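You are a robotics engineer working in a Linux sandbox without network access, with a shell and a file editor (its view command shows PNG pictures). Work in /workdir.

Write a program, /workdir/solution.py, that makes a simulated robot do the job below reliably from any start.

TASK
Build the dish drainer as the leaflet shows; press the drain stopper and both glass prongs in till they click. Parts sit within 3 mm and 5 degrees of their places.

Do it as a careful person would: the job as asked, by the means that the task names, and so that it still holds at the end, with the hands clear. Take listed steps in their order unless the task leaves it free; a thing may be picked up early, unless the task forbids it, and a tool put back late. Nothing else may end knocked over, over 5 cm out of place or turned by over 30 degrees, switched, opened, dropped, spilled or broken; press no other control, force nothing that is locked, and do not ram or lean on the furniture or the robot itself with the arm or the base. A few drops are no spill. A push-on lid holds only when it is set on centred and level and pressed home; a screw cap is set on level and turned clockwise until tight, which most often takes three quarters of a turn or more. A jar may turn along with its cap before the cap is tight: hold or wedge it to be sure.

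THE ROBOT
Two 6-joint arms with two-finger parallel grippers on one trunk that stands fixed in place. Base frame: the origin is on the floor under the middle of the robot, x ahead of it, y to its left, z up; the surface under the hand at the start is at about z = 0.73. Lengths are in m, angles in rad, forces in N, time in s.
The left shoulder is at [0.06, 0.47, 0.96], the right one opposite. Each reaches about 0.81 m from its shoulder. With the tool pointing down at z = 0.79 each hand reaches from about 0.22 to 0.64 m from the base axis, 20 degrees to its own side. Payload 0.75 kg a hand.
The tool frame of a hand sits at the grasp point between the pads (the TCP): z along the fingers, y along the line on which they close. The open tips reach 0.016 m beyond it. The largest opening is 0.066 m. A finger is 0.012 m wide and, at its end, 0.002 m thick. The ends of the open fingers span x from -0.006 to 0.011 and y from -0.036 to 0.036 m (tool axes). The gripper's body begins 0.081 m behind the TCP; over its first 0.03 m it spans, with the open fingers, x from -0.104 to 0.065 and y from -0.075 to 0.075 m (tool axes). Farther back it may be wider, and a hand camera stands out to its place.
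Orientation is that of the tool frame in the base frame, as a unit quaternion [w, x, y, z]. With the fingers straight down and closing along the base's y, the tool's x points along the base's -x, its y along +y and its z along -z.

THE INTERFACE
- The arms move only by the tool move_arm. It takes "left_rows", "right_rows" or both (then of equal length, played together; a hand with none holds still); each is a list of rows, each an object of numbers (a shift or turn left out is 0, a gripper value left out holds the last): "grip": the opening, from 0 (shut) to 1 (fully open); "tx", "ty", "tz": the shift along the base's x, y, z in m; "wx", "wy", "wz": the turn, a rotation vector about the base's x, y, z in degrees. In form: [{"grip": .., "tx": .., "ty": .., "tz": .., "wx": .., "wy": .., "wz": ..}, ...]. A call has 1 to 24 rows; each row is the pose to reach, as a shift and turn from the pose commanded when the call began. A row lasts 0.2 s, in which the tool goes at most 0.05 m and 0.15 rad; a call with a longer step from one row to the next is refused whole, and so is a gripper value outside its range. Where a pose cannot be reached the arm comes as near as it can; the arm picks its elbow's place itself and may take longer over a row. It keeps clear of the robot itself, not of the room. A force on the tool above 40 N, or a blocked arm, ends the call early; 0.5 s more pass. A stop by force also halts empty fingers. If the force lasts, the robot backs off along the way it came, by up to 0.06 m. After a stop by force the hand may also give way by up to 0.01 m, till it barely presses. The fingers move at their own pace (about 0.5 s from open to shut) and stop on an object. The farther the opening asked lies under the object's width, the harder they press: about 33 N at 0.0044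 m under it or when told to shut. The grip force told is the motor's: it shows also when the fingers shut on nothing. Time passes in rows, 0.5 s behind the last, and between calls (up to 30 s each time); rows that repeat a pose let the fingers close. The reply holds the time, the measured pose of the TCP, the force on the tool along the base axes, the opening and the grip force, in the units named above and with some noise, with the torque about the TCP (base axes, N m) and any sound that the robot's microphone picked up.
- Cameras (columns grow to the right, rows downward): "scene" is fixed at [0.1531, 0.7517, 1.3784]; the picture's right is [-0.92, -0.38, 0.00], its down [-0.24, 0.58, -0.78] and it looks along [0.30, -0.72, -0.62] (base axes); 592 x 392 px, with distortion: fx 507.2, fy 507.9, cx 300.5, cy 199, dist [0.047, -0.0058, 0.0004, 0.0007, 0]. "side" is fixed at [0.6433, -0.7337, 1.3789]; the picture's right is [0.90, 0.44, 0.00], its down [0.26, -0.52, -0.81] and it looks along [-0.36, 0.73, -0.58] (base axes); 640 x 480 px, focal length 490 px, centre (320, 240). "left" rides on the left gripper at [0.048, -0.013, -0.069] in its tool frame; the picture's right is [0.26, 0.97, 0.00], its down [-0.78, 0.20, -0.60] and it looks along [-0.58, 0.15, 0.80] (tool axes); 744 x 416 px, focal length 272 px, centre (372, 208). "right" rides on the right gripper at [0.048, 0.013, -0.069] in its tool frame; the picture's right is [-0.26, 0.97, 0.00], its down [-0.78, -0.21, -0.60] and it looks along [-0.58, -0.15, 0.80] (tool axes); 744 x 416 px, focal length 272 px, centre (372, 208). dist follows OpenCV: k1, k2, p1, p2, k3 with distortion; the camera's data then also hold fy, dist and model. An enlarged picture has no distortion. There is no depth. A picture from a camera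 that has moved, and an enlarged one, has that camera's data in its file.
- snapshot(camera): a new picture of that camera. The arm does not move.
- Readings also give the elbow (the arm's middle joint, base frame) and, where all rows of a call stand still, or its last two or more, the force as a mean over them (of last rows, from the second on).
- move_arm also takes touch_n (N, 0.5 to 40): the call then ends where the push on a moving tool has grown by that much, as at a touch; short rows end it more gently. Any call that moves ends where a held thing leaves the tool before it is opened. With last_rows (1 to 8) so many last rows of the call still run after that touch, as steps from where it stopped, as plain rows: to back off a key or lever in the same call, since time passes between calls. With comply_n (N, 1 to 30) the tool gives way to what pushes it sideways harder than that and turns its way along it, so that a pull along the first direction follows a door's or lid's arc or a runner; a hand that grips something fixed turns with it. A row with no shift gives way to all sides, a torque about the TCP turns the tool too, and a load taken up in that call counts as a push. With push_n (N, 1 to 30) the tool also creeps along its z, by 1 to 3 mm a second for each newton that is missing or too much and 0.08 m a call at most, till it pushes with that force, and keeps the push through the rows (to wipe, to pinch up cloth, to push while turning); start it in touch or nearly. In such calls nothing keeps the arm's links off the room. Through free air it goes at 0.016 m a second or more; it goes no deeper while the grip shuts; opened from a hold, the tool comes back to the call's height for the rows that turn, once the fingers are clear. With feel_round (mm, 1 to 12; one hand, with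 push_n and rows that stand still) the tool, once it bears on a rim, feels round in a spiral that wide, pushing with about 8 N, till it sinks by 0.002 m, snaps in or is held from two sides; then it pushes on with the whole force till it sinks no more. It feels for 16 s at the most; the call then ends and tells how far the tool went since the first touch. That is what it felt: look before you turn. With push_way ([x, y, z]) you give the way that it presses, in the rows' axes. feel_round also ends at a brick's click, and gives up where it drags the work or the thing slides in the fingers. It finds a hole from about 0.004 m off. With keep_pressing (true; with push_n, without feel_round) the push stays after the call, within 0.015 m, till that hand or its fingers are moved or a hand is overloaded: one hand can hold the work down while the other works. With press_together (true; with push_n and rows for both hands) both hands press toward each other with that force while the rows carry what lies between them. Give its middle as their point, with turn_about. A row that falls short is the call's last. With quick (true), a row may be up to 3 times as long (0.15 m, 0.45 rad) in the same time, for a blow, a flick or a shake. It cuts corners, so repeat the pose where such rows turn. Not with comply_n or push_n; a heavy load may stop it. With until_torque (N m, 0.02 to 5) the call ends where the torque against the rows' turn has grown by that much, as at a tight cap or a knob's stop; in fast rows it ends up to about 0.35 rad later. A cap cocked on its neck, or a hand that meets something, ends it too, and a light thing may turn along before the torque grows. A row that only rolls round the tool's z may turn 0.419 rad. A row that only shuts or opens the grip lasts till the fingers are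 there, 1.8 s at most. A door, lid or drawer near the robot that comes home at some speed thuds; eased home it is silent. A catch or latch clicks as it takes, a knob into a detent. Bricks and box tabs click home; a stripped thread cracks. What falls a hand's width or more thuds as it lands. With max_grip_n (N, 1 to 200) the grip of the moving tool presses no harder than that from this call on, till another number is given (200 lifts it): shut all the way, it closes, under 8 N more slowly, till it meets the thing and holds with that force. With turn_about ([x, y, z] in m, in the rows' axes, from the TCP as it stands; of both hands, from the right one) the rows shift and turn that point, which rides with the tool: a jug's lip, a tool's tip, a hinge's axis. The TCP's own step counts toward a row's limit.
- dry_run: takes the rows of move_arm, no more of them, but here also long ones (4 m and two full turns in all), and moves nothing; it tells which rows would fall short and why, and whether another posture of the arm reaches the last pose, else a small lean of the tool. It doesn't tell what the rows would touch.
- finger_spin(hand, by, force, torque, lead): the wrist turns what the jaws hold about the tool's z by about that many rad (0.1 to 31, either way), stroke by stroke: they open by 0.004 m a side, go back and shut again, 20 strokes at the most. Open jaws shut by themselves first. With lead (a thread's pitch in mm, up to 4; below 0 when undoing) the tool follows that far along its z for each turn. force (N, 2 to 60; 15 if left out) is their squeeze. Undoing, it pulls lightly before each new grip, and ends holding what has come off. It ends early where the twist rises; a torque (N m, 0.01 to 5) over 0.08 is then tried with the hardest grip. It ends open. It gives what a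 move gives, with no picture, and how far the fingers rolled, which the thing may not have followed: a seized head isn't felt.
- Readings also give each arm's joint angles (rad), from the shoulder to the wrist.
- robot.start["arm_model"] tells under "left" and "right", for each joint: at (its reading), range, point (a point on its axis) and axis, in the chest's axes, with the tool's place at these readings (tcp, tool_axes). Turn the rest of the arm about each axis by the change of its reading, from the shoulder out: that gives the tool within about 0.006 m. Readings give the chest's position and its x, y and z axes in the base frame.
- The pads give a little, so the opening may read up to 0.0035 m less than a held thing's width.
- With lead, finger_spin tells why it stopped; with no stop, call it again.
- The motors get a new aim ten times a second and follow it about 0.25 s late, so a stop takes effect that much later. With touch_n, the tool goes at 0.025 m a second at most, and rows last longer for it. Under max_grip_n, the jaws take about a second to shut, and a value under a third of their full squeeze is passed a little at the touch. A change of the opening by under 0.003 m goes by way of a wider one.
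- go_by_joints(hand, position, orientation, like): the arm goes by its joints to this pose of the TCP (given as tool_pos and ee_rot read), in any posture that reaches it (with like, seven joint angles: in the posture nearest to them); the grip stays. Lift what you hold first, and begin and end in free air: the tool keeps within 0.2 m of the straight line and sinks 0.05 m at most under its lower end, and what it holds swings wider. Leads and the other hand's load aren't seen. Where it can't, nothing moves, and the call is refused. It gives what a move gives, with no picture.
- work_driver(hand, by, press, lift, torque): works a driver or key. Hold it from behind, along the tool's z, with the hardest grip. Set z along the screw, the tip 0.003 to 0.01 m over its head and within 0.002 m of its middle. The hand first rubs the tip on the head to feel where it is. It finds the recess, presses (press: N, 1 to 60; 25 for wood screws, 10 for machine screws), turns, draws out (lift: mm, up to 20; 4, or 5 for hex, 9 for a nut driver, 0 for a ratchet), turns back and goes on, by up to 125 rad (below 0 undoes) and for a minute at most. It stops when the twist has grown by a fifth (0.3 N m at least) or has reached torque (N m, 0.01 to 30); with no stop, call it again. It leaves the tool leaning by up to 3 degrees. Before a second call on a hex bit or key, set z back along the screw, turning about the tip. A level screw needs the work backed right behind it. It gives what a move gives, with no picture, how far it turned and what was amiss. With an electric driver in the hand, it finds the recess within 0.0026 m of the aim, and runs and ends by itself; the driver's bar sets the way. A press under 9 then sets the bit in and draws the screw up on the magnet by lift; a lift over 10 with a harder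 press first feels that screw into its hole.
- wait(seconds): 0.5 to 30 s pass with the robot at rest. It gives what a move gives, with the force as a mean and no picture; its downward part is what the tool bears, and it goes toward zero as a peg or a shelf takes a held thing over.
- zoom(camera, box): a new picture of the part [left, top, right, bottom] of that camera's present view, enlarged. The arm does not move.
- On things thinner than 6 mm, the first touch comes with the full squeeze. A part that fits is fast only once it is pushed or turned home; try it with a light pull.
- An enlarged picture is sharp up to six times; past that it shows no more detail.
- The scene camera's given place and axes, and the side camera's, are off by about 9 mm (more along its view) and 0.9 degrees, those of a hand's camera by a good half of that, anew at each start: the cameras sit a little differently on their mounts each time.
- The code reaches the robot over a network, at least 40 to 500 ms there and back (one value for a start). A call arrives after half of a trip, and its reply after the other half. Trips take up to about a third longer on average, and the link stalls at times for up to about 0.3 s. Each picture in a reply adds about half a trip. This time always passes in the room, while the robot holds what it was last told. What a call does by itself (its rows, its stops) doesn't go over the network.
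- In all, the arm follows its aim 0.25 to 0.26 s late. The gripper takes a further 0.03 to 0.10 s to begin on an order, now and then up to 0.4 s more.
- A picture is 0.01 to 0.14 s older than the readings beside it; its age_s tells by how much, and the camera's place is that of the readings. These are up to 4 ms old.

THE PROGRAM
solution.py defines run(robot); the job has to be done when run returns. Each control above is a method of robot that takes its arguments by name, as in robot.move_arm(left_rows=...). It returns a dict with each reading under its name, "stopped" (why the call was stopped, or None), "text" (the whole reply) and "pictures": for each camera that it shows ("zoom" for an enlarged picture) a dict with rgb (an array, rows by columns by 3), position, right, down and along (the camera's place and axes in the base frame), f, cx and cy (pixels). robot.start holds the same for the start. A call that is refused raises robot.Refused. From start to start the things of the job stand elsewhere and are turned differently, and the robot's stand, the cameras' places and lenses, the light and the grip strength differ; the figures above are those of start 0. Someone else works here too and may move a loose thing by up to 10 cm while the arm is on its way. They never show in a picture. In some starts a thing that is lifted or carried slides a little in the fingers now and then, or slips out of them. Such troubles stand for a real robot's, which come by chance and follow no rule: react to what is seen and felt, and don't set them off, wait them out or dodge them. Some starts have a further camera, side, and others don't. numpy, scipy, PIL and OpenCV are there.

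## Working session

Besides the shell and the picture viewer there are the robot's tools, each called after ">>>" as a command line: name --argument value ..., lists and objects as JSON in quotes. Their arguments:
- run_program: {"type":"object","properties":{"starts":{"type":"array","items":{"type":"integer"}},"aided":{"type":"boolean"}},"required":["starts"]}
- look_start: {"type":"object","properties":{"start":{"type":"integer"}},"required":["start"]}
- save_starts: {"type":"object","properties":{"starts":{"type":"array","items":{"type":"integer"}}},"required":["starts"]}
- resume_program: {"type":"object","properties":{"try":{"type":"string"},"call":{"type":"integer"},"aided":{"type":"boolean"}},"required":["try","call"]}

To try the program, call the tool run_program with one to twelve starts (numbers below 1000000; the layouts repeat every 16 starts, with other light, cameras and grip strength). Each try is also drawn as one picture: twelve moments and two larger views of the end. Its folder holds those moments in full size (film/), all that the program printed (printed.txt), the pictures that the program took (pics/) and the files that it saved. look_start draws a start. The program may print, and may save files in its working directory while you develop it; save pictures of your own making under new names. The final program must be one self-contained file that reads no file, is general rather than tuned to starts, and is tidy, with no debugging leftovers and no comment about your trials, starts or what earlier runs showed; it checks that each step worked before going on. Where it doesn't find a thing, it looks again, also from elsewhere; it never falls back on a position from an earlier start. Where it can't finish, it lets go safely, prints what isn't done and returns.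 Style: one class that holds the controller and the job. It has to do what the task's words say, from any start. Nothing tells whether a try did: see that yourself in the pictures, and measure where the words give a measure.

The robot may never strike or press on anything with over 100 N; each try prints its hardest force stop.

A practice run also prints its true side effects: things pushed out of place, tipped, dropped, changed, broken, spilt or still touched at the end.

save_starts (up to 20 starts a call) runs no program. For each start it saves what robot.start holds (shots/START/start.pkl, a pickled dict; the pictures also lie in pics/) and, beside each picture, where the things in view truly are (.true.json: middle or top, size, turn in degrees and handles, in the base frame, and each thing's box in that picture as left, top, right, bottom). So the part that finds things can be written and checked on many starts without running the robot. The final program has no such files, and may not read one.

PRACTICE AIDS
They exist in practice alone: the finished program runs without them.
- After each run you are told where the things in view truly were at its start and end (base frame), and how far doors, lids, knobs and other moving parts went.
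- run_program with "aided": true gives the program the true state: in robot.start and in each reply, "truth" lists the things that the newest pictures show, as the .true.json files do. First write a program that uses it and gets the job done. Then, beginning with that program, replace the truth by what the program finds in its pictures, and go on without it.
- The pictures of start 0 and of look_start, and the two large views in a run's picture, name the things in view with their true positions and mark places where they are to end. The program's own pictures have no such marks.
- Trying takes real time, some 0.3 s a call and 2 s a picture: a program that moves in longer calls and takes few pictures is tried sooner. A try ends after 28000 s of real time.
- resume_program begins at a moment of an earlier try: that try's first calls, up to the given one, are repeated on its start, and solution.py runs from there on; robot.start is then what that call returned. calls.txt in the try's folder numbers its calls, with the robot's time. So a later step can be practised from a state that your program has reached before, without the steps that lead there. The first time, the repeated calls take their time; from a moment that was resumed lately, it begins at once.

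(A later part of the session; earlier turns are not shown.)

```bash
cd /workdir && cp solution.py tmp/sol_043.py && sed -n 1,760p solution.py
```

```text
"""Builds the dish drainer: stopper, two rails, five hoops, cup, divider, two prongs.

Every part has a small mesh model. The models' edges are fitted to the pictures of the hand
cameras, and one Kalman filter tracks the parts together with the errors of the arms and the
camera mounts. One hand carries a part while the other looks on from the side. The base is slid
over the table where a seat lies out of reach.
"""
from contextlib import suppress
from itertools import product
from types import SimpleNamespace as Record

import cv2
import numpy as np
from scipy.optimize import linear_sum_assignment
from scipy.spatial.distance import cdist
from scipy.spatial.transform import Rotation

MM = 1e-3
DEG = np.pi / 180
# The table's height, and the nearest that its edge can be to the robot's middle.
TABLE = 0.73
NEAREST_EDGE = 0.15


# ---------------------------------------------------------------- rigid motions

def rot(vector):
    return cv2.Rodrigues(np.array(vector, float))[0]


def rotvec(R):
    return Rotation.from_matrix(R).as_rotvec()


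def frame(p=(0, 0, 0), R=None):
    T = np.eye(4)
    T[:3, 3] = p
    if R is not None:
        T[:3, :3] = R
    return T


def flat(x=0.0, y=0.0, z=0.0, yaw=0.0):
    return frame((x, y, z), rot((0, 0, yaw)))


def inverse(T):
    return frame(-T[:3, :3].T @ T[:3, 3], T[:3, :3].T)


def carry(T, points):
    """Points (n, 3) under one pose or under a stack of poses."""
    return np.asarray(points) @ np.swapaxes(T[..., :3, :3], -1, -2) + T[..., None, :3, 3]


def raised(T, height):
    T = T.copy()
    T[..., 2, 3] += height
    return T


def gap(A, B):
    """Shift and turn, in base axes, that take pose A to pose B."""
    return np.r_[B[:3, 3] - A[:3, 3], rotvec(B[:3, :3] @ A[:3, :3].T)]


def apart(poses, T):
    """How unlike T each of a stack of poses is, as a length."""
    return np.linalg.norm((poses - T) * [0.07, 0.07, 0.07, 1], axis=(-2, -1))


def moved(T, step):
    return frame(T[:3, 3] + step[:3], rot(step[3:]) @ T[:3, :3])


def adjoint(T):
    """Takes a small motion in T's axes to the same motion about the base origin."""
    R = T[:3, :3]
    return np.block([[R, np.cross(T[:3, 3], R.T).T], [np.zeros((3, 3)), R]])


def norm(v):
    return np.linalg.norm(v, axis=-1)


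def attitude(heading, tilt, lean=0.0):
    """Tool axes, from degrees: fingers down, tilted toward the heading, leant to the side."""
    return (rot((0, 0, heading * DEG)) @ rot((lean * DEG, 0, 0)) @ rot((0, -tilt * DEG, 0))
            @ np.diag([-1.0, 1, -1]))


# ---------------------------------------------------------------- the arm

UPPER_ARM = np.array([0.0595, 0, 0.3])
FOREARM = 0.3
HAND = 0.1998
OPENING = 0.066
PAD = np.array([3, 0, 9]) * MM
STANDOFF = frame((0, 0, -0.08))
REACH = 0.592
WRIST_BEND = 2.17
# How far each joint trails its command through friction, and how far it yields to a torque of 1 N m.
FRICTION_LAG = np.array([1.8, 20, 5, 2, 3, 2.5]) * 1e-3
SOFTNESS = 1 / np.array([45, 130, 130, 45, 37, 10])
TABLE_BOX = flat(0.6, 0, TABLE - 0.5), np.array([2, 2, 0.5])
TRUNK_BOX = flat(0, 0, 0.6), np.array([0.18, 0.7, 0.225])


def forward(shoulder, q):
    """Tool pose, joint axes and joint places; every roll counts about its link's +z."""
    links = ((0, 0, 0), UPPER_ARM, (0, 0, FOREARM), (0, 0, 0), (0, 0, 0), (0, 0, HAND))
    R, p, axes, places = np.eye(3), shoulder, [], []
    for angle, axis, link in zip(q, np.eye(3)[[2, 1, 1, 2, 1, 2]], links):
        axes.append(R @ axis)
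        places.append(p)
        R = R @ rot(axis * angle)
        p = p + R @ link
    return frame(p, R), np.array(axes), np.array(places)


def wrist_of(T):
    return T[..., :3, 3] - HAND * T[..., :3, 2]


def drawn_in(shoulder, T, span):
    """A tool pose shifted level toward the shoulder till the wrist is within a span of it."""
    w = wrist_of(T) - shoulder
    radius = np.sqrt(max(span ** 2 - w[2] ** 2, 0.01))
    return frame(w * [1, 1, 0] * min(radius / norm(w[:2]) - 1, 0)) @ T


def joints_for(shoulder, T):
    """Elbow-up joint angles for one tool pose or a stack of them."""
    w = wrist_of(T) - shoulder
    upper, crook = norm(UPPER_ARM), np.arctan2(UPPER_ARM[0], UPPER_ARM[2])
    bend = np.arccos(np.clip((norm(w) ** 2 - upper ** 2 - FOREARM ** 2) / (2 * upper * FOREARM), -1, 1))
    waist = np.arctan2(w[..., 1], w[..., 0])
    lift = (np.arctan2(norm(w[..., :2]), w[..., 2])
            - np.arctan2(FOREARM * np.sin(bend), upper + FOREARM * np.cos(bend)))
    forearm = Rotation.from_euler('ZY', np.c_[waist.ravel(), (lift + bend).ravel()])
    R = forearm.inv().as_matrix().reshape(waist.shape + (3, 3)) @ T[..., :3, :3]
    return np.stack([waist, lift - crook, bend + crook, np.arctan2(R[..., 1, 2], R[..., 0, 2]),
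                     np.arccos(np.clip(R[..., 2, 2], -1, 1)), np.arctan2(R[..., 2, 1], -R[..., 2, 0])], -1)


def jacobian(shoulder, q, point):
    _, axes, places = forward(shoulder, q)
    return np.c_[np.cross(axes, point - places), axes].T


def strain(shoulder, T):
    """A cost for tool poses that passes 1 near the ends of the arm's reach and of its joints' ranges."""
    q = np.abs(joints_for(shoulder, T))
    span = norm(wrist_of(T) - shoulder)
    excess = [(span - 0.55) / 0.035, (0.26 - span) / 0.06, (q[..., 3] - 1.2) / 0.8, (0.75 - q[..., 4]) / 0.35,
              (q[..., 4] - 1.85) / 0.22, (q[..., 5] - 2.0) / 0.7]
    return sum(np.maximum(e, 0) ** 4 for e in excess) + 0.05 * q[..., 5]


def hand_balls(opening, side):
    """Balls (x, y, z, radius) in tool axes that cover the fingers, the gripper and its camera."""
    finger = [(0, 1, 14.5, 1.5), (7, 1, 14.5, 1.5), (-2, 4, 5, 3), (8, 4, 5, 3), (-5, 8, -8, 6), (8, 8, -8, 6),
              (-9, 12, -25, 9), (8, 12, -25, 9), (-13, 16, -47, 12), (16, 16, -47, 12), (-10, 18, -70, 13),
              (8, 18, -70, 13)]
    fingers = np.array([(x, s * y, z, r) for x, y, z, r in finger for s in (-1, 1)])
    body = [(x, y, -98, 19) for x in (-12, 12) for y in (-58, -29, 0, 29, 58)]
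    body += [(x, y, -90, 9) for x in (-22, 22) for y in (-66, 66)]
    body += [(0, 0, z, 36) for z in (-140, -170, -200)]
    body += [(-45, 0, -130, 24), (-84, 0, -114, 35), (52, -15 * side, -76, 18)]
    travel = np.vstack([np.sign(fingers) * [0, 0.5, 0, 0], np.zeros((len(body), 4))])
    return np.vstack([fingers, body]) * MM + np.multiply.outer(opening, travel)


def grip_balls(holds, side):
    """For each of some holds, balls that cover the open hand, its tips as they shut, and its widest parts' way in."""
    balls = hand_balls(holds.opening, side)
    tips = [hand_balls(opening, side)[:, :12] for opening in (holds.width, (holds.width + holds.opening) / 2)]
    wake = [balls[:, -2:] - [0, 0, back, 0] for back in (0.025, 0.05, 0.075)]
    return np.concatenate([balls, *tips, *wake], 1)


def tightness(room, margin):
    """A cost that rises from 0 at the margin to 4 where there is no room."""
    return 4 * np.maximum(1 - room / margin, 0) ** 2


def box_distance(points, box):
    T, half = box
    d = np.abs((points - T[:3, 3]) @ T[:3, :3]) - half
    return norm(np.maximum(d, 0)) + np.minimum(d.max(-1), 0)


# ---------------------------------------------------------------- part models, in mm

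# Red, green, blue, and whether the brightness depends too much on the light to be relied on.
PAINT = dict(table=(175, 175, 180, 0), tray=(92, 100, 112, 0), floor=(76, 83, 93, 0), hole=(22, 20, 20, 0),
             wood=(165, 130, 85, 0), green=(90, 155, 62, 0), orange=(200, 100, 42, 0), white=(205, 207, 202, 1),
             rim=(205, 207, 202, 1), inner=(120, 122, 117, 0), steel=(170, 170, 170, 1), finger=(0, 0, 0, 0))


def skin(rings, paints, at=(0, 0, 0)):
    """Triangles between successive rings. A paint marked '~' gives no edges worth fitting."""
    count, n = rings.shape[:2]
    i, j = np.meshgrid(np.arange(count - 1), np.arange(n), indexing='ij')
    a, b = i * n + j, i * n + (j + 1) % n
    faces = np.stack([a, b, b + n, a, b + n, a + n], -1).reshape(-1, 3)
    paints = [paints] * (count - 1) if isinstance(paints, str) else paints
    return rings.reshape(-1, 3) + at, faces, np.repeat(paints, 2 * n)


def lathe(profile, paints, at=(0, 0, 0), half=None, n=6):
    """Sweeps a profile of (radius, z) round an axis or a rectangle; a radius of None closes it."""
    if half is None:
        angle = np.arange(4 * n) * np.pi / 2 / n
        core, out = 0, np.c_[np.cos(angle), np.sin(angle)]
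    else:
        corners = np.array([[1, 1], [-1, 1], [-1, -1], [1, -1]])
        angle = (np.arange(4)[:, None] + np.linspace(0, 1, n + 1)).ravel() * np.pi / 2
        core, out = np.repeat(corners * half, n + 1, 0), np.c_[np.cos(angle), np.sin(angle)] if n else corners
    rings = [np.c_[0 * out if r is None else core + r * out, np.full(len(out), z)] for r, z in profile]
    return skin(np.array(rings, float), paints, at)


def block(half_x, half_y, bottom, top, paints, at=(0, 0, 0)):
    return lathe([(None, bottom), (0, bottom), (0, top), (None, top)], paints, at, (half_x, half_y), 0)


def turned(piece, vector, at):
    return piece[0] @ rot(vector).T + at, piece[1], piece[2]


def slab(half_x, half_y, half_z, corner, edge, height):
    """A green block with rounded corners in its x-z outline and rounded edges at its y faces."""
    end = [(corner - edge * (1 - np.cos(a)), half_y - edge * (1 - np.sin(a))) for a in np.radians([0, 30, 60, 88])]
    end.append((None, half_y))
    piece = lathe([(r, -z) for r, z in end[::-1]] + end, 'green', half=(half_x - corner, half_z - corner), n=3)
    return turned(piece, (np.pi / 2, 0, 0), (0, 0, height))


def bead(outer, inner, top, r):
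    """Profile of a wall's rounded top."""
    angles = np.radians([0, 30, 60, 90])
    return ([(outer - r + r * np.cos(a), top - r + r * np.sin(a)) for a in angles]
            + [(inner + r - r * np.sin(a), top - r + r * np.cos(a)) for a in angles])


def mesh(pieces):
    starts = np.cumsum([0] + [len(p[0]) for p in pieces])
    V = np.vstack([p[0] for p in pieces]) * MM
    F = np.vstack([p[1] + s for p, s in zip(pieces, starts)])
    N = np.cross(V[F[:, 1]] - V[F[:, 0]], V[F[:, 2]] - V[F[:, 0]])
    real = norm(N) > 1e-12
    F, N, marked = F[real], N[real] / norm(N[real])[:, None], np.concatenate([p[2] for p in pieces])[real]
    paint = np.char.lstrip(marked, '~')
    sides = {}
    for face, corners in enumerate(F.tolist()):
        for a, b in zip(corners, corners[1:] + corners[:1]):
            sides.setdefault((min(a, b), max(a, b)), []).append(face)
    edges, pairs = map(np.array, zip(*[(e, f) for e, f in sides.items() if len(f) == 2]))
    fold = (N[pairs[:, 0]] * N[pairs[:, 1]]).sum(1)
    colour = np.array([PAINT[p] for p in paint], float)
    sharp = (fold < 0.78) | (colour[pairs[:, 0]] != colour[pairs[:, 1]]).any(1)
    keep = (sharp | (fold < 0.9999)) & (paint == marked)[pairs].all(1)
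    return Record(V=V, F=F, N=N, paint=paint, colour=colour,
                  edges=edges[keep], pairs=pairs[keep], sharp=sharp[keep],
                  middle=(V.max(0) + V.min(0)) / 2, half=(V.max(0) - V.min(0)) / 2,
                  corners=np.array(list(product(*zip(V.min(0), V.max(0))))))


def outline_of(model, paint, count=240):
    """Points spread along a model's edges, taken from the middle of those that have a certain paint."""
    A, D = model.V[model.edges[:, 0]], np.diff(model.V[model.edges], axis=1)[:, 0]
    length = np.r_[0, np.cumsum(norm(D))]
    s = (np.arange(count) + 0.5) * length[-1] / count
    k = np.searchsorted(length, s) - 1
    points, painted = A[k] + ((s - length[k]) / norm(D[k]))[:, None] * D[k], model.paint[model.pairs[k, 0]] == paint
    middle = points[painted].mean(0)
    return Record(points=points - middle, middle=middle, painted=painted, directions=D[k], sharp=model.sharp[k],
                  normals=model.N[model.pairs[k].T])


DRAIN = (110, -74)
RAILS = [(-46, -55), (-46, 55)]
CUP = (113, 44)
SOCKETS = [(85, -34), (135, -34)]
HOOP_HOLES = [-64, -32, 0, 32, 64]
HOOP_TOP = (0, 0, 95 * MM)
# Middles and half sizes of boxes that cover the things that are far from being a block, and the rim of the base.
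BOXES = {'hoop': [((0, 0, 95), (6, 28, 7)), ((0, 0, 93), (3, 48, 5)), ((0, 0, 45), (3, 58, 45))],
         'hoop holder': [((0, 0, 3), (100, 70, 3)), ((0, -55, 22), (98, 12, 22)), ((0, 55, 22), (98, 12, 22))],
         'divider rack': [((0, 0, 5), (35, 22, 5)), ((0, 0, 20), (32, 8, 20))]}
RIM_BOXES = [((x, 0, 10), (1.5, 104, 10)) for x in (-158, 158)] + [((0, y, 10), (159, 1.5, 10)) for y in (-103, 103)]


def boxes_on(T, listed):
    return [(T @ frame(middle), half) for middle, half in np.array(listed) * MM]


def base_mesh():
    pieces = [lathe([(None, 0), (11, 0)] + bead(11, 8, 20, 1.3) + [(8, 8), (None, 8)],
                    ['~tray'] + ['tray'] * 4 + ['~tray'] * 5 + ['~floor'], half=(148.5, 93.5), n=4)]
    for (x, y), end in product(RAILS, (-86, 86)):
        pieces.append(lathe([(None, 8), (3, 8), (3, 20.5), (1.5, 22), (None, 22)], 'tray', (x + end, y, 0), n=4))
    for place, outer, inner, top in [(s, 8.9, 4.2, 24) for s in SOCKETS] + [(DRAIN, 12.45, 8.3, 17)]:
        profile = [(None, 8), (outer, 8), (outer, top), (inner + 1, top), (inner, top - 0.7), (inner, 8.1), (None, 8.1)]
        pieces.append(lathe(profile, ['tray'] * 4 + ['hole', '~hole'], (*place, 0)))
    for quarter in range(4):
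        d, length = ((28.8, 20), (42.8, 16))[quarter % 2]
        cut = [(d, 8), (d + 4, 8), (d + 4, 18.5), (d + 1.6, 18.5), (d, 16.3)]
        core = [np.mean(cut, 0)] * 5
        rings = [[(x, y, z) for x, z in c] for c, y in ((core, length), (cut, length), (cut, -length), (core, -length))]
        pieces.append(turned(skin(np.array(rings), 'tray'), (0, 0, quarter * np.pi / 2), (*CUP, 0)))
    return mesh(pieces)


def rail_mesh():
    holes = [lathe([(3.61, 22.02), (3.6, 22.02), (None, 22.02)], ['wood', 'hole'], (x, 0, 0), n=4)
             for x in [-86, 86] + HOOP_HOLES]
    return mesh([block(98, 12, 0, 22, 'wood')] + holes)


def hoop_mesh():
    leg = [(55, 0, 0, 0), (55, 0, 0, 1.8), (55, 1.5, 0, 3), (55, 40, 0, 3)]
    leg += [(37 + 18 * np.cos(a), 77 + 18 * np.sin(a), a, 3) for a in np.linspace(0, np.pi / 2, 6)]
    wire = leg + [(-y, z, np.pi - a, r) for y, z, a, r in leg[::-1]]
    u = np.arange(12) * np.pi / 6
    rings = [np.c_[r * np.cos(u), y + r * np.sin(u) * np.cos(a), z + r * np.sin(u) * np.sin(a)] for y, z, a, r in wire]
    return mesh([skin(np.array(rings), 'steel'), slab(6, 28, 7, 2.5, 2.5, 95)])


def cup_mesh():
    pieces = [lathe([(None, 0), (6, 0)] + bead(6, 3.5, 90, 0.8) + [(3.5, 3), (None, 3)],
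                    ['white'] * 2 + ['rim'] * 6 + ['inner', 'inner', '~inner'], half=(22, 36), n=4)]
    pieces += [block(3, 1.5, 3, 85, ['~inner', 'inner', 'white'], (x, y, 0)) for x in (-22.5, 22.5) for y in (-4, 4)]
    return mesh(pieces)


def prong_mesh():
    profile = [(None, 0), (3, 0), (4, 1), (4, 14), (7, 14), (7, 99), (8, 99), (8, 110), (4, 114), (None, 114)]
    return mesh([lathe(profile, ['white'] * 5 + ['green'] * 4)])
< truncated lines 341-476 >
...s((0, 3, 3))], []
    for model, M in scene:
        if np.bitwise_and.reduce(outside(carry(M, model.corners), low, high)):
            continue
        V, N = carry(M, model.V), model.N @ M[:3, :3].T
        keep = ((N * V[model.F[:, 0]]).sum(1) < 0) & (np.bitwise_and.reduce(outside(V, low, high)[model.F], 1) == 0)
        colour = model.colour[keep]
        colour[:, :3] *= 0.62 + 0.38 * np.maximum(N[keep] @ up, -0.3)[:, None]
        corners.append(V[model.F[keep]])
        colours.append(colour)
    tri = np.concatenate(corners)
    planes = np.cross(tri, np.roll(tri, -1, 1))
    pixels, behind = project(view, tri), (tri[:, :, 2] < MM).any(1)[:, None]
    return Record(planes=planes, volume=(planes[:, 0] * tri[:, 2]).sum(1), colour=np.vstack(colours + [PAINT['table']]),
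                  low=np.where(behind, -1e4, pixels.min(1)).T.astype('f4', order='C'),
                  high=np.where(behind, 1e4, pixels.max(1)).T.astype('f4', order='C'))


def cast(view, faces, uv):
    """Expected colour and depth at the pixels uv."""
    u, v = uv.T.astype('f4')[:, :, None]
    i, j = np.nonzero((u >= faces.low[0]) & (u <= faces.high[0]) & (v >= faces.low[1]) & (v <= faces.high[1]))
    rays = np.c_[(uv - view.centre) / view.f, np.ones(len(uv))]
    sides = np.einsum('ikj,ij->ik', faces.planes[j], rays[i])
    hit = (sides <= 0).all(1)
    i, j = i[hit], j[hit]
    z = faces.volume[j] / np.minimum(sides[hit].sum(1), -1e-18)
    order = np.argsort(-z)
    face, depth = np.full(len(uv), -1), np.full(len(uv), 9.0)
    face[i[order]], depth[i[order]] = j[order], z[order]
    return faces.colour[face], depth


def contour(view, model, M, scene, up, aside=1.5, most=450):
    """Visible edge points of a model at pose M in camera axes, or None where too few show."""
    V = carry(M, model.V)
    front = (((model.N @ M[:3, :3].T) * V[model.F[:, 0]]).sum(1) < 0)[model.pairs]
    code = outside(V, -view.centre / view.f, (view.size - view.centre) / view.f)[model.edges]
    edges = model.edges[((front[:, 0] != front[:, 1]) | (model.sharp & front[:, 0])) & (code[:, 0] & code[:, 1] == 0)]
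    A, D = V[edges[:, 0]], V[edges[:, 1]] - V[edges[:, 0]]
    length = np.r_[0, np.cumsum(view.f * norm(np.cross(D, A)) / norm(A + D / 2) ** 2)]
    s = np.arange(1, length[-1], np.clip(length[-1] / 300, 1.5, 4))
    k = np.searchsorted(length, s) - 1
    X, D = A[k] + ((s - length[k]) / np.diff(length)[k])[:, None] * D[k], D[k]
    uv = project(view, X)
    keep = np.flatnonzero((X[:, 2] > 0.01) & (uv > 3).all(1) & (uv < view.size - 4).all(1))
    if len(keep) < 12:
        return None
    keep = keep[np.linspace(0, len(keep) - 1, min(most, len(keep))).astype(int)]
    faces = facing(view, scene, up, uv[keep])
    keep = keep[cast(view, faces, uv[keep])[1] > X[keep, 2] - 0.6 * MM]
    X, uv, normal = X[keep], uv[keep], np.cross(X[keep], D[keep])[:, :2]
    normal /= norm(normal)[:, None]
    a, b = cast(view, faces, uv + aside * normal)[0], cast(view, faces, uv - aside * normal)[0]
    contrast = np.log((a[:, :3] + 10) / (b[:, :3] + 10))
    light = contrast.mean(1, keepdims=True)
    either = (a[:, 3] != b[:, 3]) & (np.abs(light[:, 0]) < 0.5) & (norm(contrast - light) < 0.2)
    keep = either | (norm(contrast) > 0.12)
    if keep.sum() < 12:
        return None
    # Shadows make slight steps in brightness unreliable, so a change of hue counts in their stead.
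    doubt = np.clip(3 * norm(contrast - light), 0, 0.6)[:, None]
    tint = np.where(either[:, None], 1.0, light - np.clip(light, -doubt, doubt) + 4 * (contrast - light))
    tint *= (1 + 0.7 * doubt) / np.maximum(norm(tint), 1e-9)[:, None]
    X, normal = X[keep], normal[keep]
    slope = np.c_[normal, -(normal * X[:, :2]).sum(1) / X[:, 2]] * (view.f / X[:, 2:]) @ M[:3, :3]
    return Record(uv=uv[keep], normal=normal, tint=tint[keep], either=either[keep], depth=X[:, 2],
                  J=np.c_[slope, np.cross(carry(inverse(M), X), slope)])


def edges_across(view, points, reach):
    """Offsets and merits of the strongest edges of the expected colouring across each contour point."""
    pitch = max(1.0, reach / 18)
    image = view.image if pitch < 1.3 else cv2.GaussianBlur(view.image, (0, 0), 0.45 * pitch)
    s = np.arange(-int(reach / pitch) - 3, int(reach / pitch) + 4) * pitch
    line = points.uv[:, None] + s[:, None] * points.normal[:, None]
    along = (points.normal[:, ::-1] * [pitch, -pitch])[:, None]
    P = np.mean([cv2.remap(image, (line + k * along).astype('f4'), None, cv2.INTER_LINEAR,
                           borderMode=cv2.BORDER_REPLICATE) for k in (-1.5, 0, 1.5)], 0)
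    G = P[:, 3:-1] - P[:, 1:-3] + 0.4 * (P[:, 4:] - P[:, :-4])
    R = (G / ((P[:, 4:] + P[:, :-4]) / 2 + 10) * points.tint[:, None]).sum(2)
    R[points.either] = np.abs(R[points.either])
    tops = np.where((R[:, 1:-1] >= R[:, :-2]) & (R[:, 1:-1] > R[:, 2:]), R[:, 1:-1], 0)
    i, j = np.arange(len(R))[:, None], np.argsort(-tops, 1)[:, :4]
    before, peak, after = ((G[i, j + k] * G[i, j + 1]).sum(2) for k in range(3))
    fine = np.clip(0.5 * (after - before) / np.maximum(2 * peak - before - after, 1e-3), -1, 1)
    height = np.maximum(tops[i, j], 0)
    merit = height ** 2 / (height ** 2 + 0.13 ** 2) * np.sqrt(height / (height[:, :1] + 1e-6))
    return s[j + 3] + fine * pitch, merit


def match(offsets, merit, expected, width):
    """For each contour point, the edge offset near the expected one and the trust in it."""
    share = merit * np.exp(-0.5 * ((offsets - expected[:, None]) / width[:, None]) ** 2)
    total = share.sum(1) + 1e-9
    return (share * offsets).sum(1) / total, (share * merit).sum(1) / (total + 0.1)


# The paints that show in each layer of colour_layers.
LAYERS = [['wood'], ['green'], ['orange'], ['tray', 'floor', 'inner'], ['rim']]
CELL = 0.004
GRID = np.stack(np.meshgrid(np.arange(0.12, 0.85, CELL), np.arange(-0.68, 0.68, CELL), indexing='ij'), -1)


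def colour_layers(view, hidden):
    """How far each pixel is wooden, green, orange, dark, or on a thin bright line, and if it shows."""
    L = np.log(cv2.GaussianBlur(view.image, (0, 0), 0.8) + 6)
    shown = L[~hidden][::7]
    grey = shown[np.ptp(shown, axis=1) < 0.4]
    grey = grey if len(grey) > 100 else shown
    L = L - np.median(grey[grey.mean(1) >= np.percentile(grey.mean(1), 60)], 0)
    red, yellow = L[..., 0] - L[..., 1], L[..., 1] - L[..., 2]
    ridge = cv2.morphologyEx(L.mean(2), cv2.MORPH_TOPHAT, np.ones((7, 7)))

    def above(value, low, high):
        return np.clip((value - low) / (high - low), 0, 1)

    layers = [above(yellow, 0.15, 0.28) * above(red, 0.03, 0.12) * above(-red, -0.52, -0.42),
              above(yellow, 0.2, 0.4) * above(-red, 0.15, 0.3),
              above(yellow, 0.2, 0.4) * above(red, 0.42, 0.55),
              above(-L.mean(2), 0.1, 0.6) * above(-yellow, -0.3, -0.18),
              cv2.dilate(above(ridge, 0.06, 0.2) * above(L.mean(2), -0.4, -0.2), np.ones((3, 3))), np.ones_like(red)]
    return (np.stack(layers, -1) * ~hidden[..., None]).astype('f4')


def edge_layers(view):
    """How much more of an edge each pixel has than its surroundings, for eight directions across the edge."""
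    L = np.log(cv2.GaussianBlur(view.image, (0, 0), 0.8) + 10)
    gradient = cv2.Sobel(L, -1, 1, 0) + 1j * cv2.Sobel(L, -1, 0, 1)
    layers = []
    for angle in np.arange(8) * np.pi / 8:
        g = gradient * np.exp(-1j * angle)
        height = np.maximum(np.abs(g.real) - 1.5 * np.abs(g.imag), 0).max(2).astype('f4')
        edge = cv2.dilate(height ** 2 / (height ** 2 + 0.2 ** 2), np.ones((2, 2)))
        layers.append(cv2.GaussianBlur(edge, (0, 0), 1.2) - 0.7 * cv2.blur(edge, (31, 31)))
    return np.stack(layers, -1)


def likeness(view, clues, outline, poses):
    """A quick score for many poses in camera axes: edges under the outline, and the colour under its painted points."""
    X, R = carry(poses, outline.points), poses[:, :3, :3]
    offset = np.einsum('nij,ni->nj', R, poses[:, :3, 3])
    one, two = (offset @ N.T + (N * outline.points).sum(1) < 0 for N in outline.normals)
    shows = (one != two) | (outline.sharp & one)
    across = np.cross(X, outline.directions @ np.swapaxes(R, 1, 2))
    direction = np.round(np.arctan2(across[..., 1], across[..., 0]) * 8 / np.pi).astype(int) % 8
    v, u = pixel_of(view, X)
    edges = (clues[v, u, direction] * shows).sum(1) / (shows.sum(1) + 1)
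    return 2 * edges + clues[v, u, 8][:, outline.painted].mean(1)


def footprint_score(layer, triangles):
    """At each cell, how well a layer fills the triangles' outline and leaves a band round it empty."""
    reach = int(np.abs(triangles).max() / CELL) + 6
    inside = np.zeros((2 * reach + 1,) * 2, np.uint8)
    for corners in np.round((triangles[..., ::-1] / CELL + reach) * 16).astype(np.int32):
        cv2.fillConvexPoly(inside, corners, 1, shift=4)
    band = cv2.dilate(inside, np.ones((9, 9))) - cv2.dilate(inside, np.ones((3, 3)))
    kernel = (inside / inside.sum() - band / band.sum()).astype('f4')
    return cv2.filter2D(layer, -1, kernel, borderType=cv2.BORDER_CONSTANT)


class DrainerBuilder:
    """The controller of both arms and the job."""

    # Standard deviations: joint zeros and sag; what they leave unexplained at a posture; camera mount.
    JOINT_SD = np.r_[np.array([0.9, 0.8, 1, 2.2, 2, 2.5]) * DEG, 0.03, 0.05, 0.15, 0.15]
    DRIFT_SD = np.r_[[1.2 * MM] * 3, [0.3 * DEG] * 3]
    MOUNT_SD = np.r_[3.5 * MM, 3.5 * MM, 7 * MM, [0.4 * DEG] * 3]
    # A seat that costs more than EASY calls for a slide of the base; beyond HOPELESS, a hold is of no use.
    EASY = 1.3
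    HOPELESS = 9
    # So many steps may pass without another part going in; a stop by force or a vain search uses up so many more.
    PATIENCE = 24
    PENALTY = 4
    # A seat is granted so many slides and fillings.
    SLIDES = 2
    FILLS = 3
    REVIEWS = 9
    RIM_OPENING = 0.016

    def __init__(self, robot):
        self.robot = robot
        self.random = np.random.default_rng(0)
        self.meshes = all_meshes()
        self.x, self.P = np.zeros(0), np.zeros((0, 0))
        self.view_slots = [self.new_slot(np.zeros(6)) for _ in range(16)]
        self.table = Record(kind='table', parent=None, rel=flat(z=TABLE), slot=self.new_slot([0, 0, 2 * MM, 0, 0, 0]))
        self.things = []
        self.fixtures = [TABLE_BOX, TRUNK_BOX]
        self.base = self.new_thing('base')
        for kind in ('hoop holder', 'prong holder', 'divider rack', 'rail', 'rail', 'stopper', 'cup'):
            self.new_thing(kind)
        self.first_place = None
        self.seats = seats_on(self.base, STEPS)
        self.holds = {kind: all_holds(kind, self.meshes[kind]) for kind in HOLDS}
        self.in_the_way = None
        self.heard = ''
        self.reviews, self.finished = 0, False
        self.arms = [self.new_arm('left', 1), self.new_arm('right', -1)]
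        self.take_readings(robot.start)
        for arm in self.arms:
            arm.command = arm.q.copy()
            arm.camera = Record(kind='camera', parent=arm, slot=self.new_slot(self.MOUNT_SD),
                                rel=inverse(arm.read) @ camera_pose(robot.start['pictures'][arm.name]))

    # ------------------------------------------------------------ what is where

    def new_slot(self, sd):
        """Adds unknowns to the filter."""
        slot = slice(len(self.x), len(self.x) + len(sd))
        self.x, self.P = np.pad(self.x, (0, len(sd))), np.pad(self.P, (0, len(sd)))
        self.loosen(slot, sd)
        return slot

    def loosen(self, slot, sd, keep=1.0, about=None):
        """Keeps a share of what the filter knows in a slot and adds new uncertainty, given in the axes about."""
        spread = np.diag(sd) if about is None else adjoint(about) * sd
        self.x[slot] *= keep
        self.P[slot] *= keep
        self.P[:, slot] *= keep
        self.P[slot, slot] += spread @ spread.T

    def new_arm(self, name, side):
        shoulder = np.add(self.robot.start['arm_model'][name]['point'][1], self.robot.start['chest position'])
        return Record(kind='arm', name=name, side=side, shoulder=shoulder, q=None, lead=np.zeros(6),
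                      held=None, tool=None, failed=[],
                      joint_slot=self.new_slot(self.JOINT_SD), drift_slot=self.new_slot(self.DRIFT_SD))

    def new_thing(self, kind, home=None):
        thing = Record(kind=kind, mesh=self.meshes[kind], parent=None, rel=np.eye(4), slot=self.new_slot(np.zeros(6)),
                       stocked=bool(home), home=home, seat=None, lost_at=None, handled=False, tries=0)
        self.things.append(thing)
        for place in seats_on(thing, STOCK.get(kind, [])):
            along = 3 * MM if place.kind == 'divider' else MM
            self.put(self.new_thing(place.kind, place), thing, place.rel, [along, MM, 0.5 * MM] + [DEG] * 3)
        return thing

    def other(self, arm):
        return self.arms[arm is self.arms[0]]

    def free_arms(self):
        return [arm for arm in self.arms if not arm.held]

    def is_held(self, thing):
        return any(arm.held is thing for arm in self.arms)

    def take_readings(self, reply):
        for arm in self.arms:
            w, *xyz = reply[arm.name + '_ee_rot']
            arm.read = frame(reply[arm.name + '_tool_pos'], Rotation.from_quat([*xyz, w]).as_matrix())
            arm.opening = reply[arm.name + '_grip_width']
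            q = joints_for(arm.shoulder, arm.read)
            if arm.q is not None:
                keep = np.exp(-norm((q - arm.q) * [1, 1, 1, 0.5, 0.5, 0.3]) / 1.5)
                self.loosen(arm.drift_slot, self.DRIFT_SD * np.sqrt(1 - keep ** 2), keep)
            arm.q = q
        self.heard += str(reply.get('heard', ''))

    def tool_chain(self, arm, q):
        """The true tool pose at the joint readings q, and how it moves with the filter's unknowns."""
        T, axes, places = forward(arm.shoulder, q)
        weight_at = (T[:3, 3] + places[3]) / 2
        torque = (axes * np.cross(weight_at - places, [0, 0, -1])).sum(1)
        bending = np.c_[np.eye(6), np.diag(torque)[:, 1:5]]
        G = np.zeros((6, len(self.x)))
        G[:, arm.joint_slot] = np.c_[np.cross(places, axes), axes].T @ bending
        T = forward(arm.shoulder, q + bending @ self.x[arm.joint_slot])[0]
        return self.link(T, G, arm.drift_slot)

    def link(self, T, G, slot):
        T = T @ frame(self.x[slot][:3], rot(self.x[slot][3:]))
        G[:, slot] = adjoint(T)
        return T, G

    def chain(self, body, view=None):
        """Pose of a thing or a tool (as it was in a view), and how it moves with the filter's unknowns."""
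        if body is None:
            return np.eye(4), np.zeros((6, len(self.x)))
        if body.kind == 'arm':
            T, G = self.tool_chain(body, view.q[body.name] if view else body.q)
            return self.link(T, G, view.slot) if view and body is view.arm else (T, G)
        T, G = self.chain(body.parent, view)
        return self.link(T @ body.rel, G, body.slot) if body.slot else (T @ body.rel, G)
```

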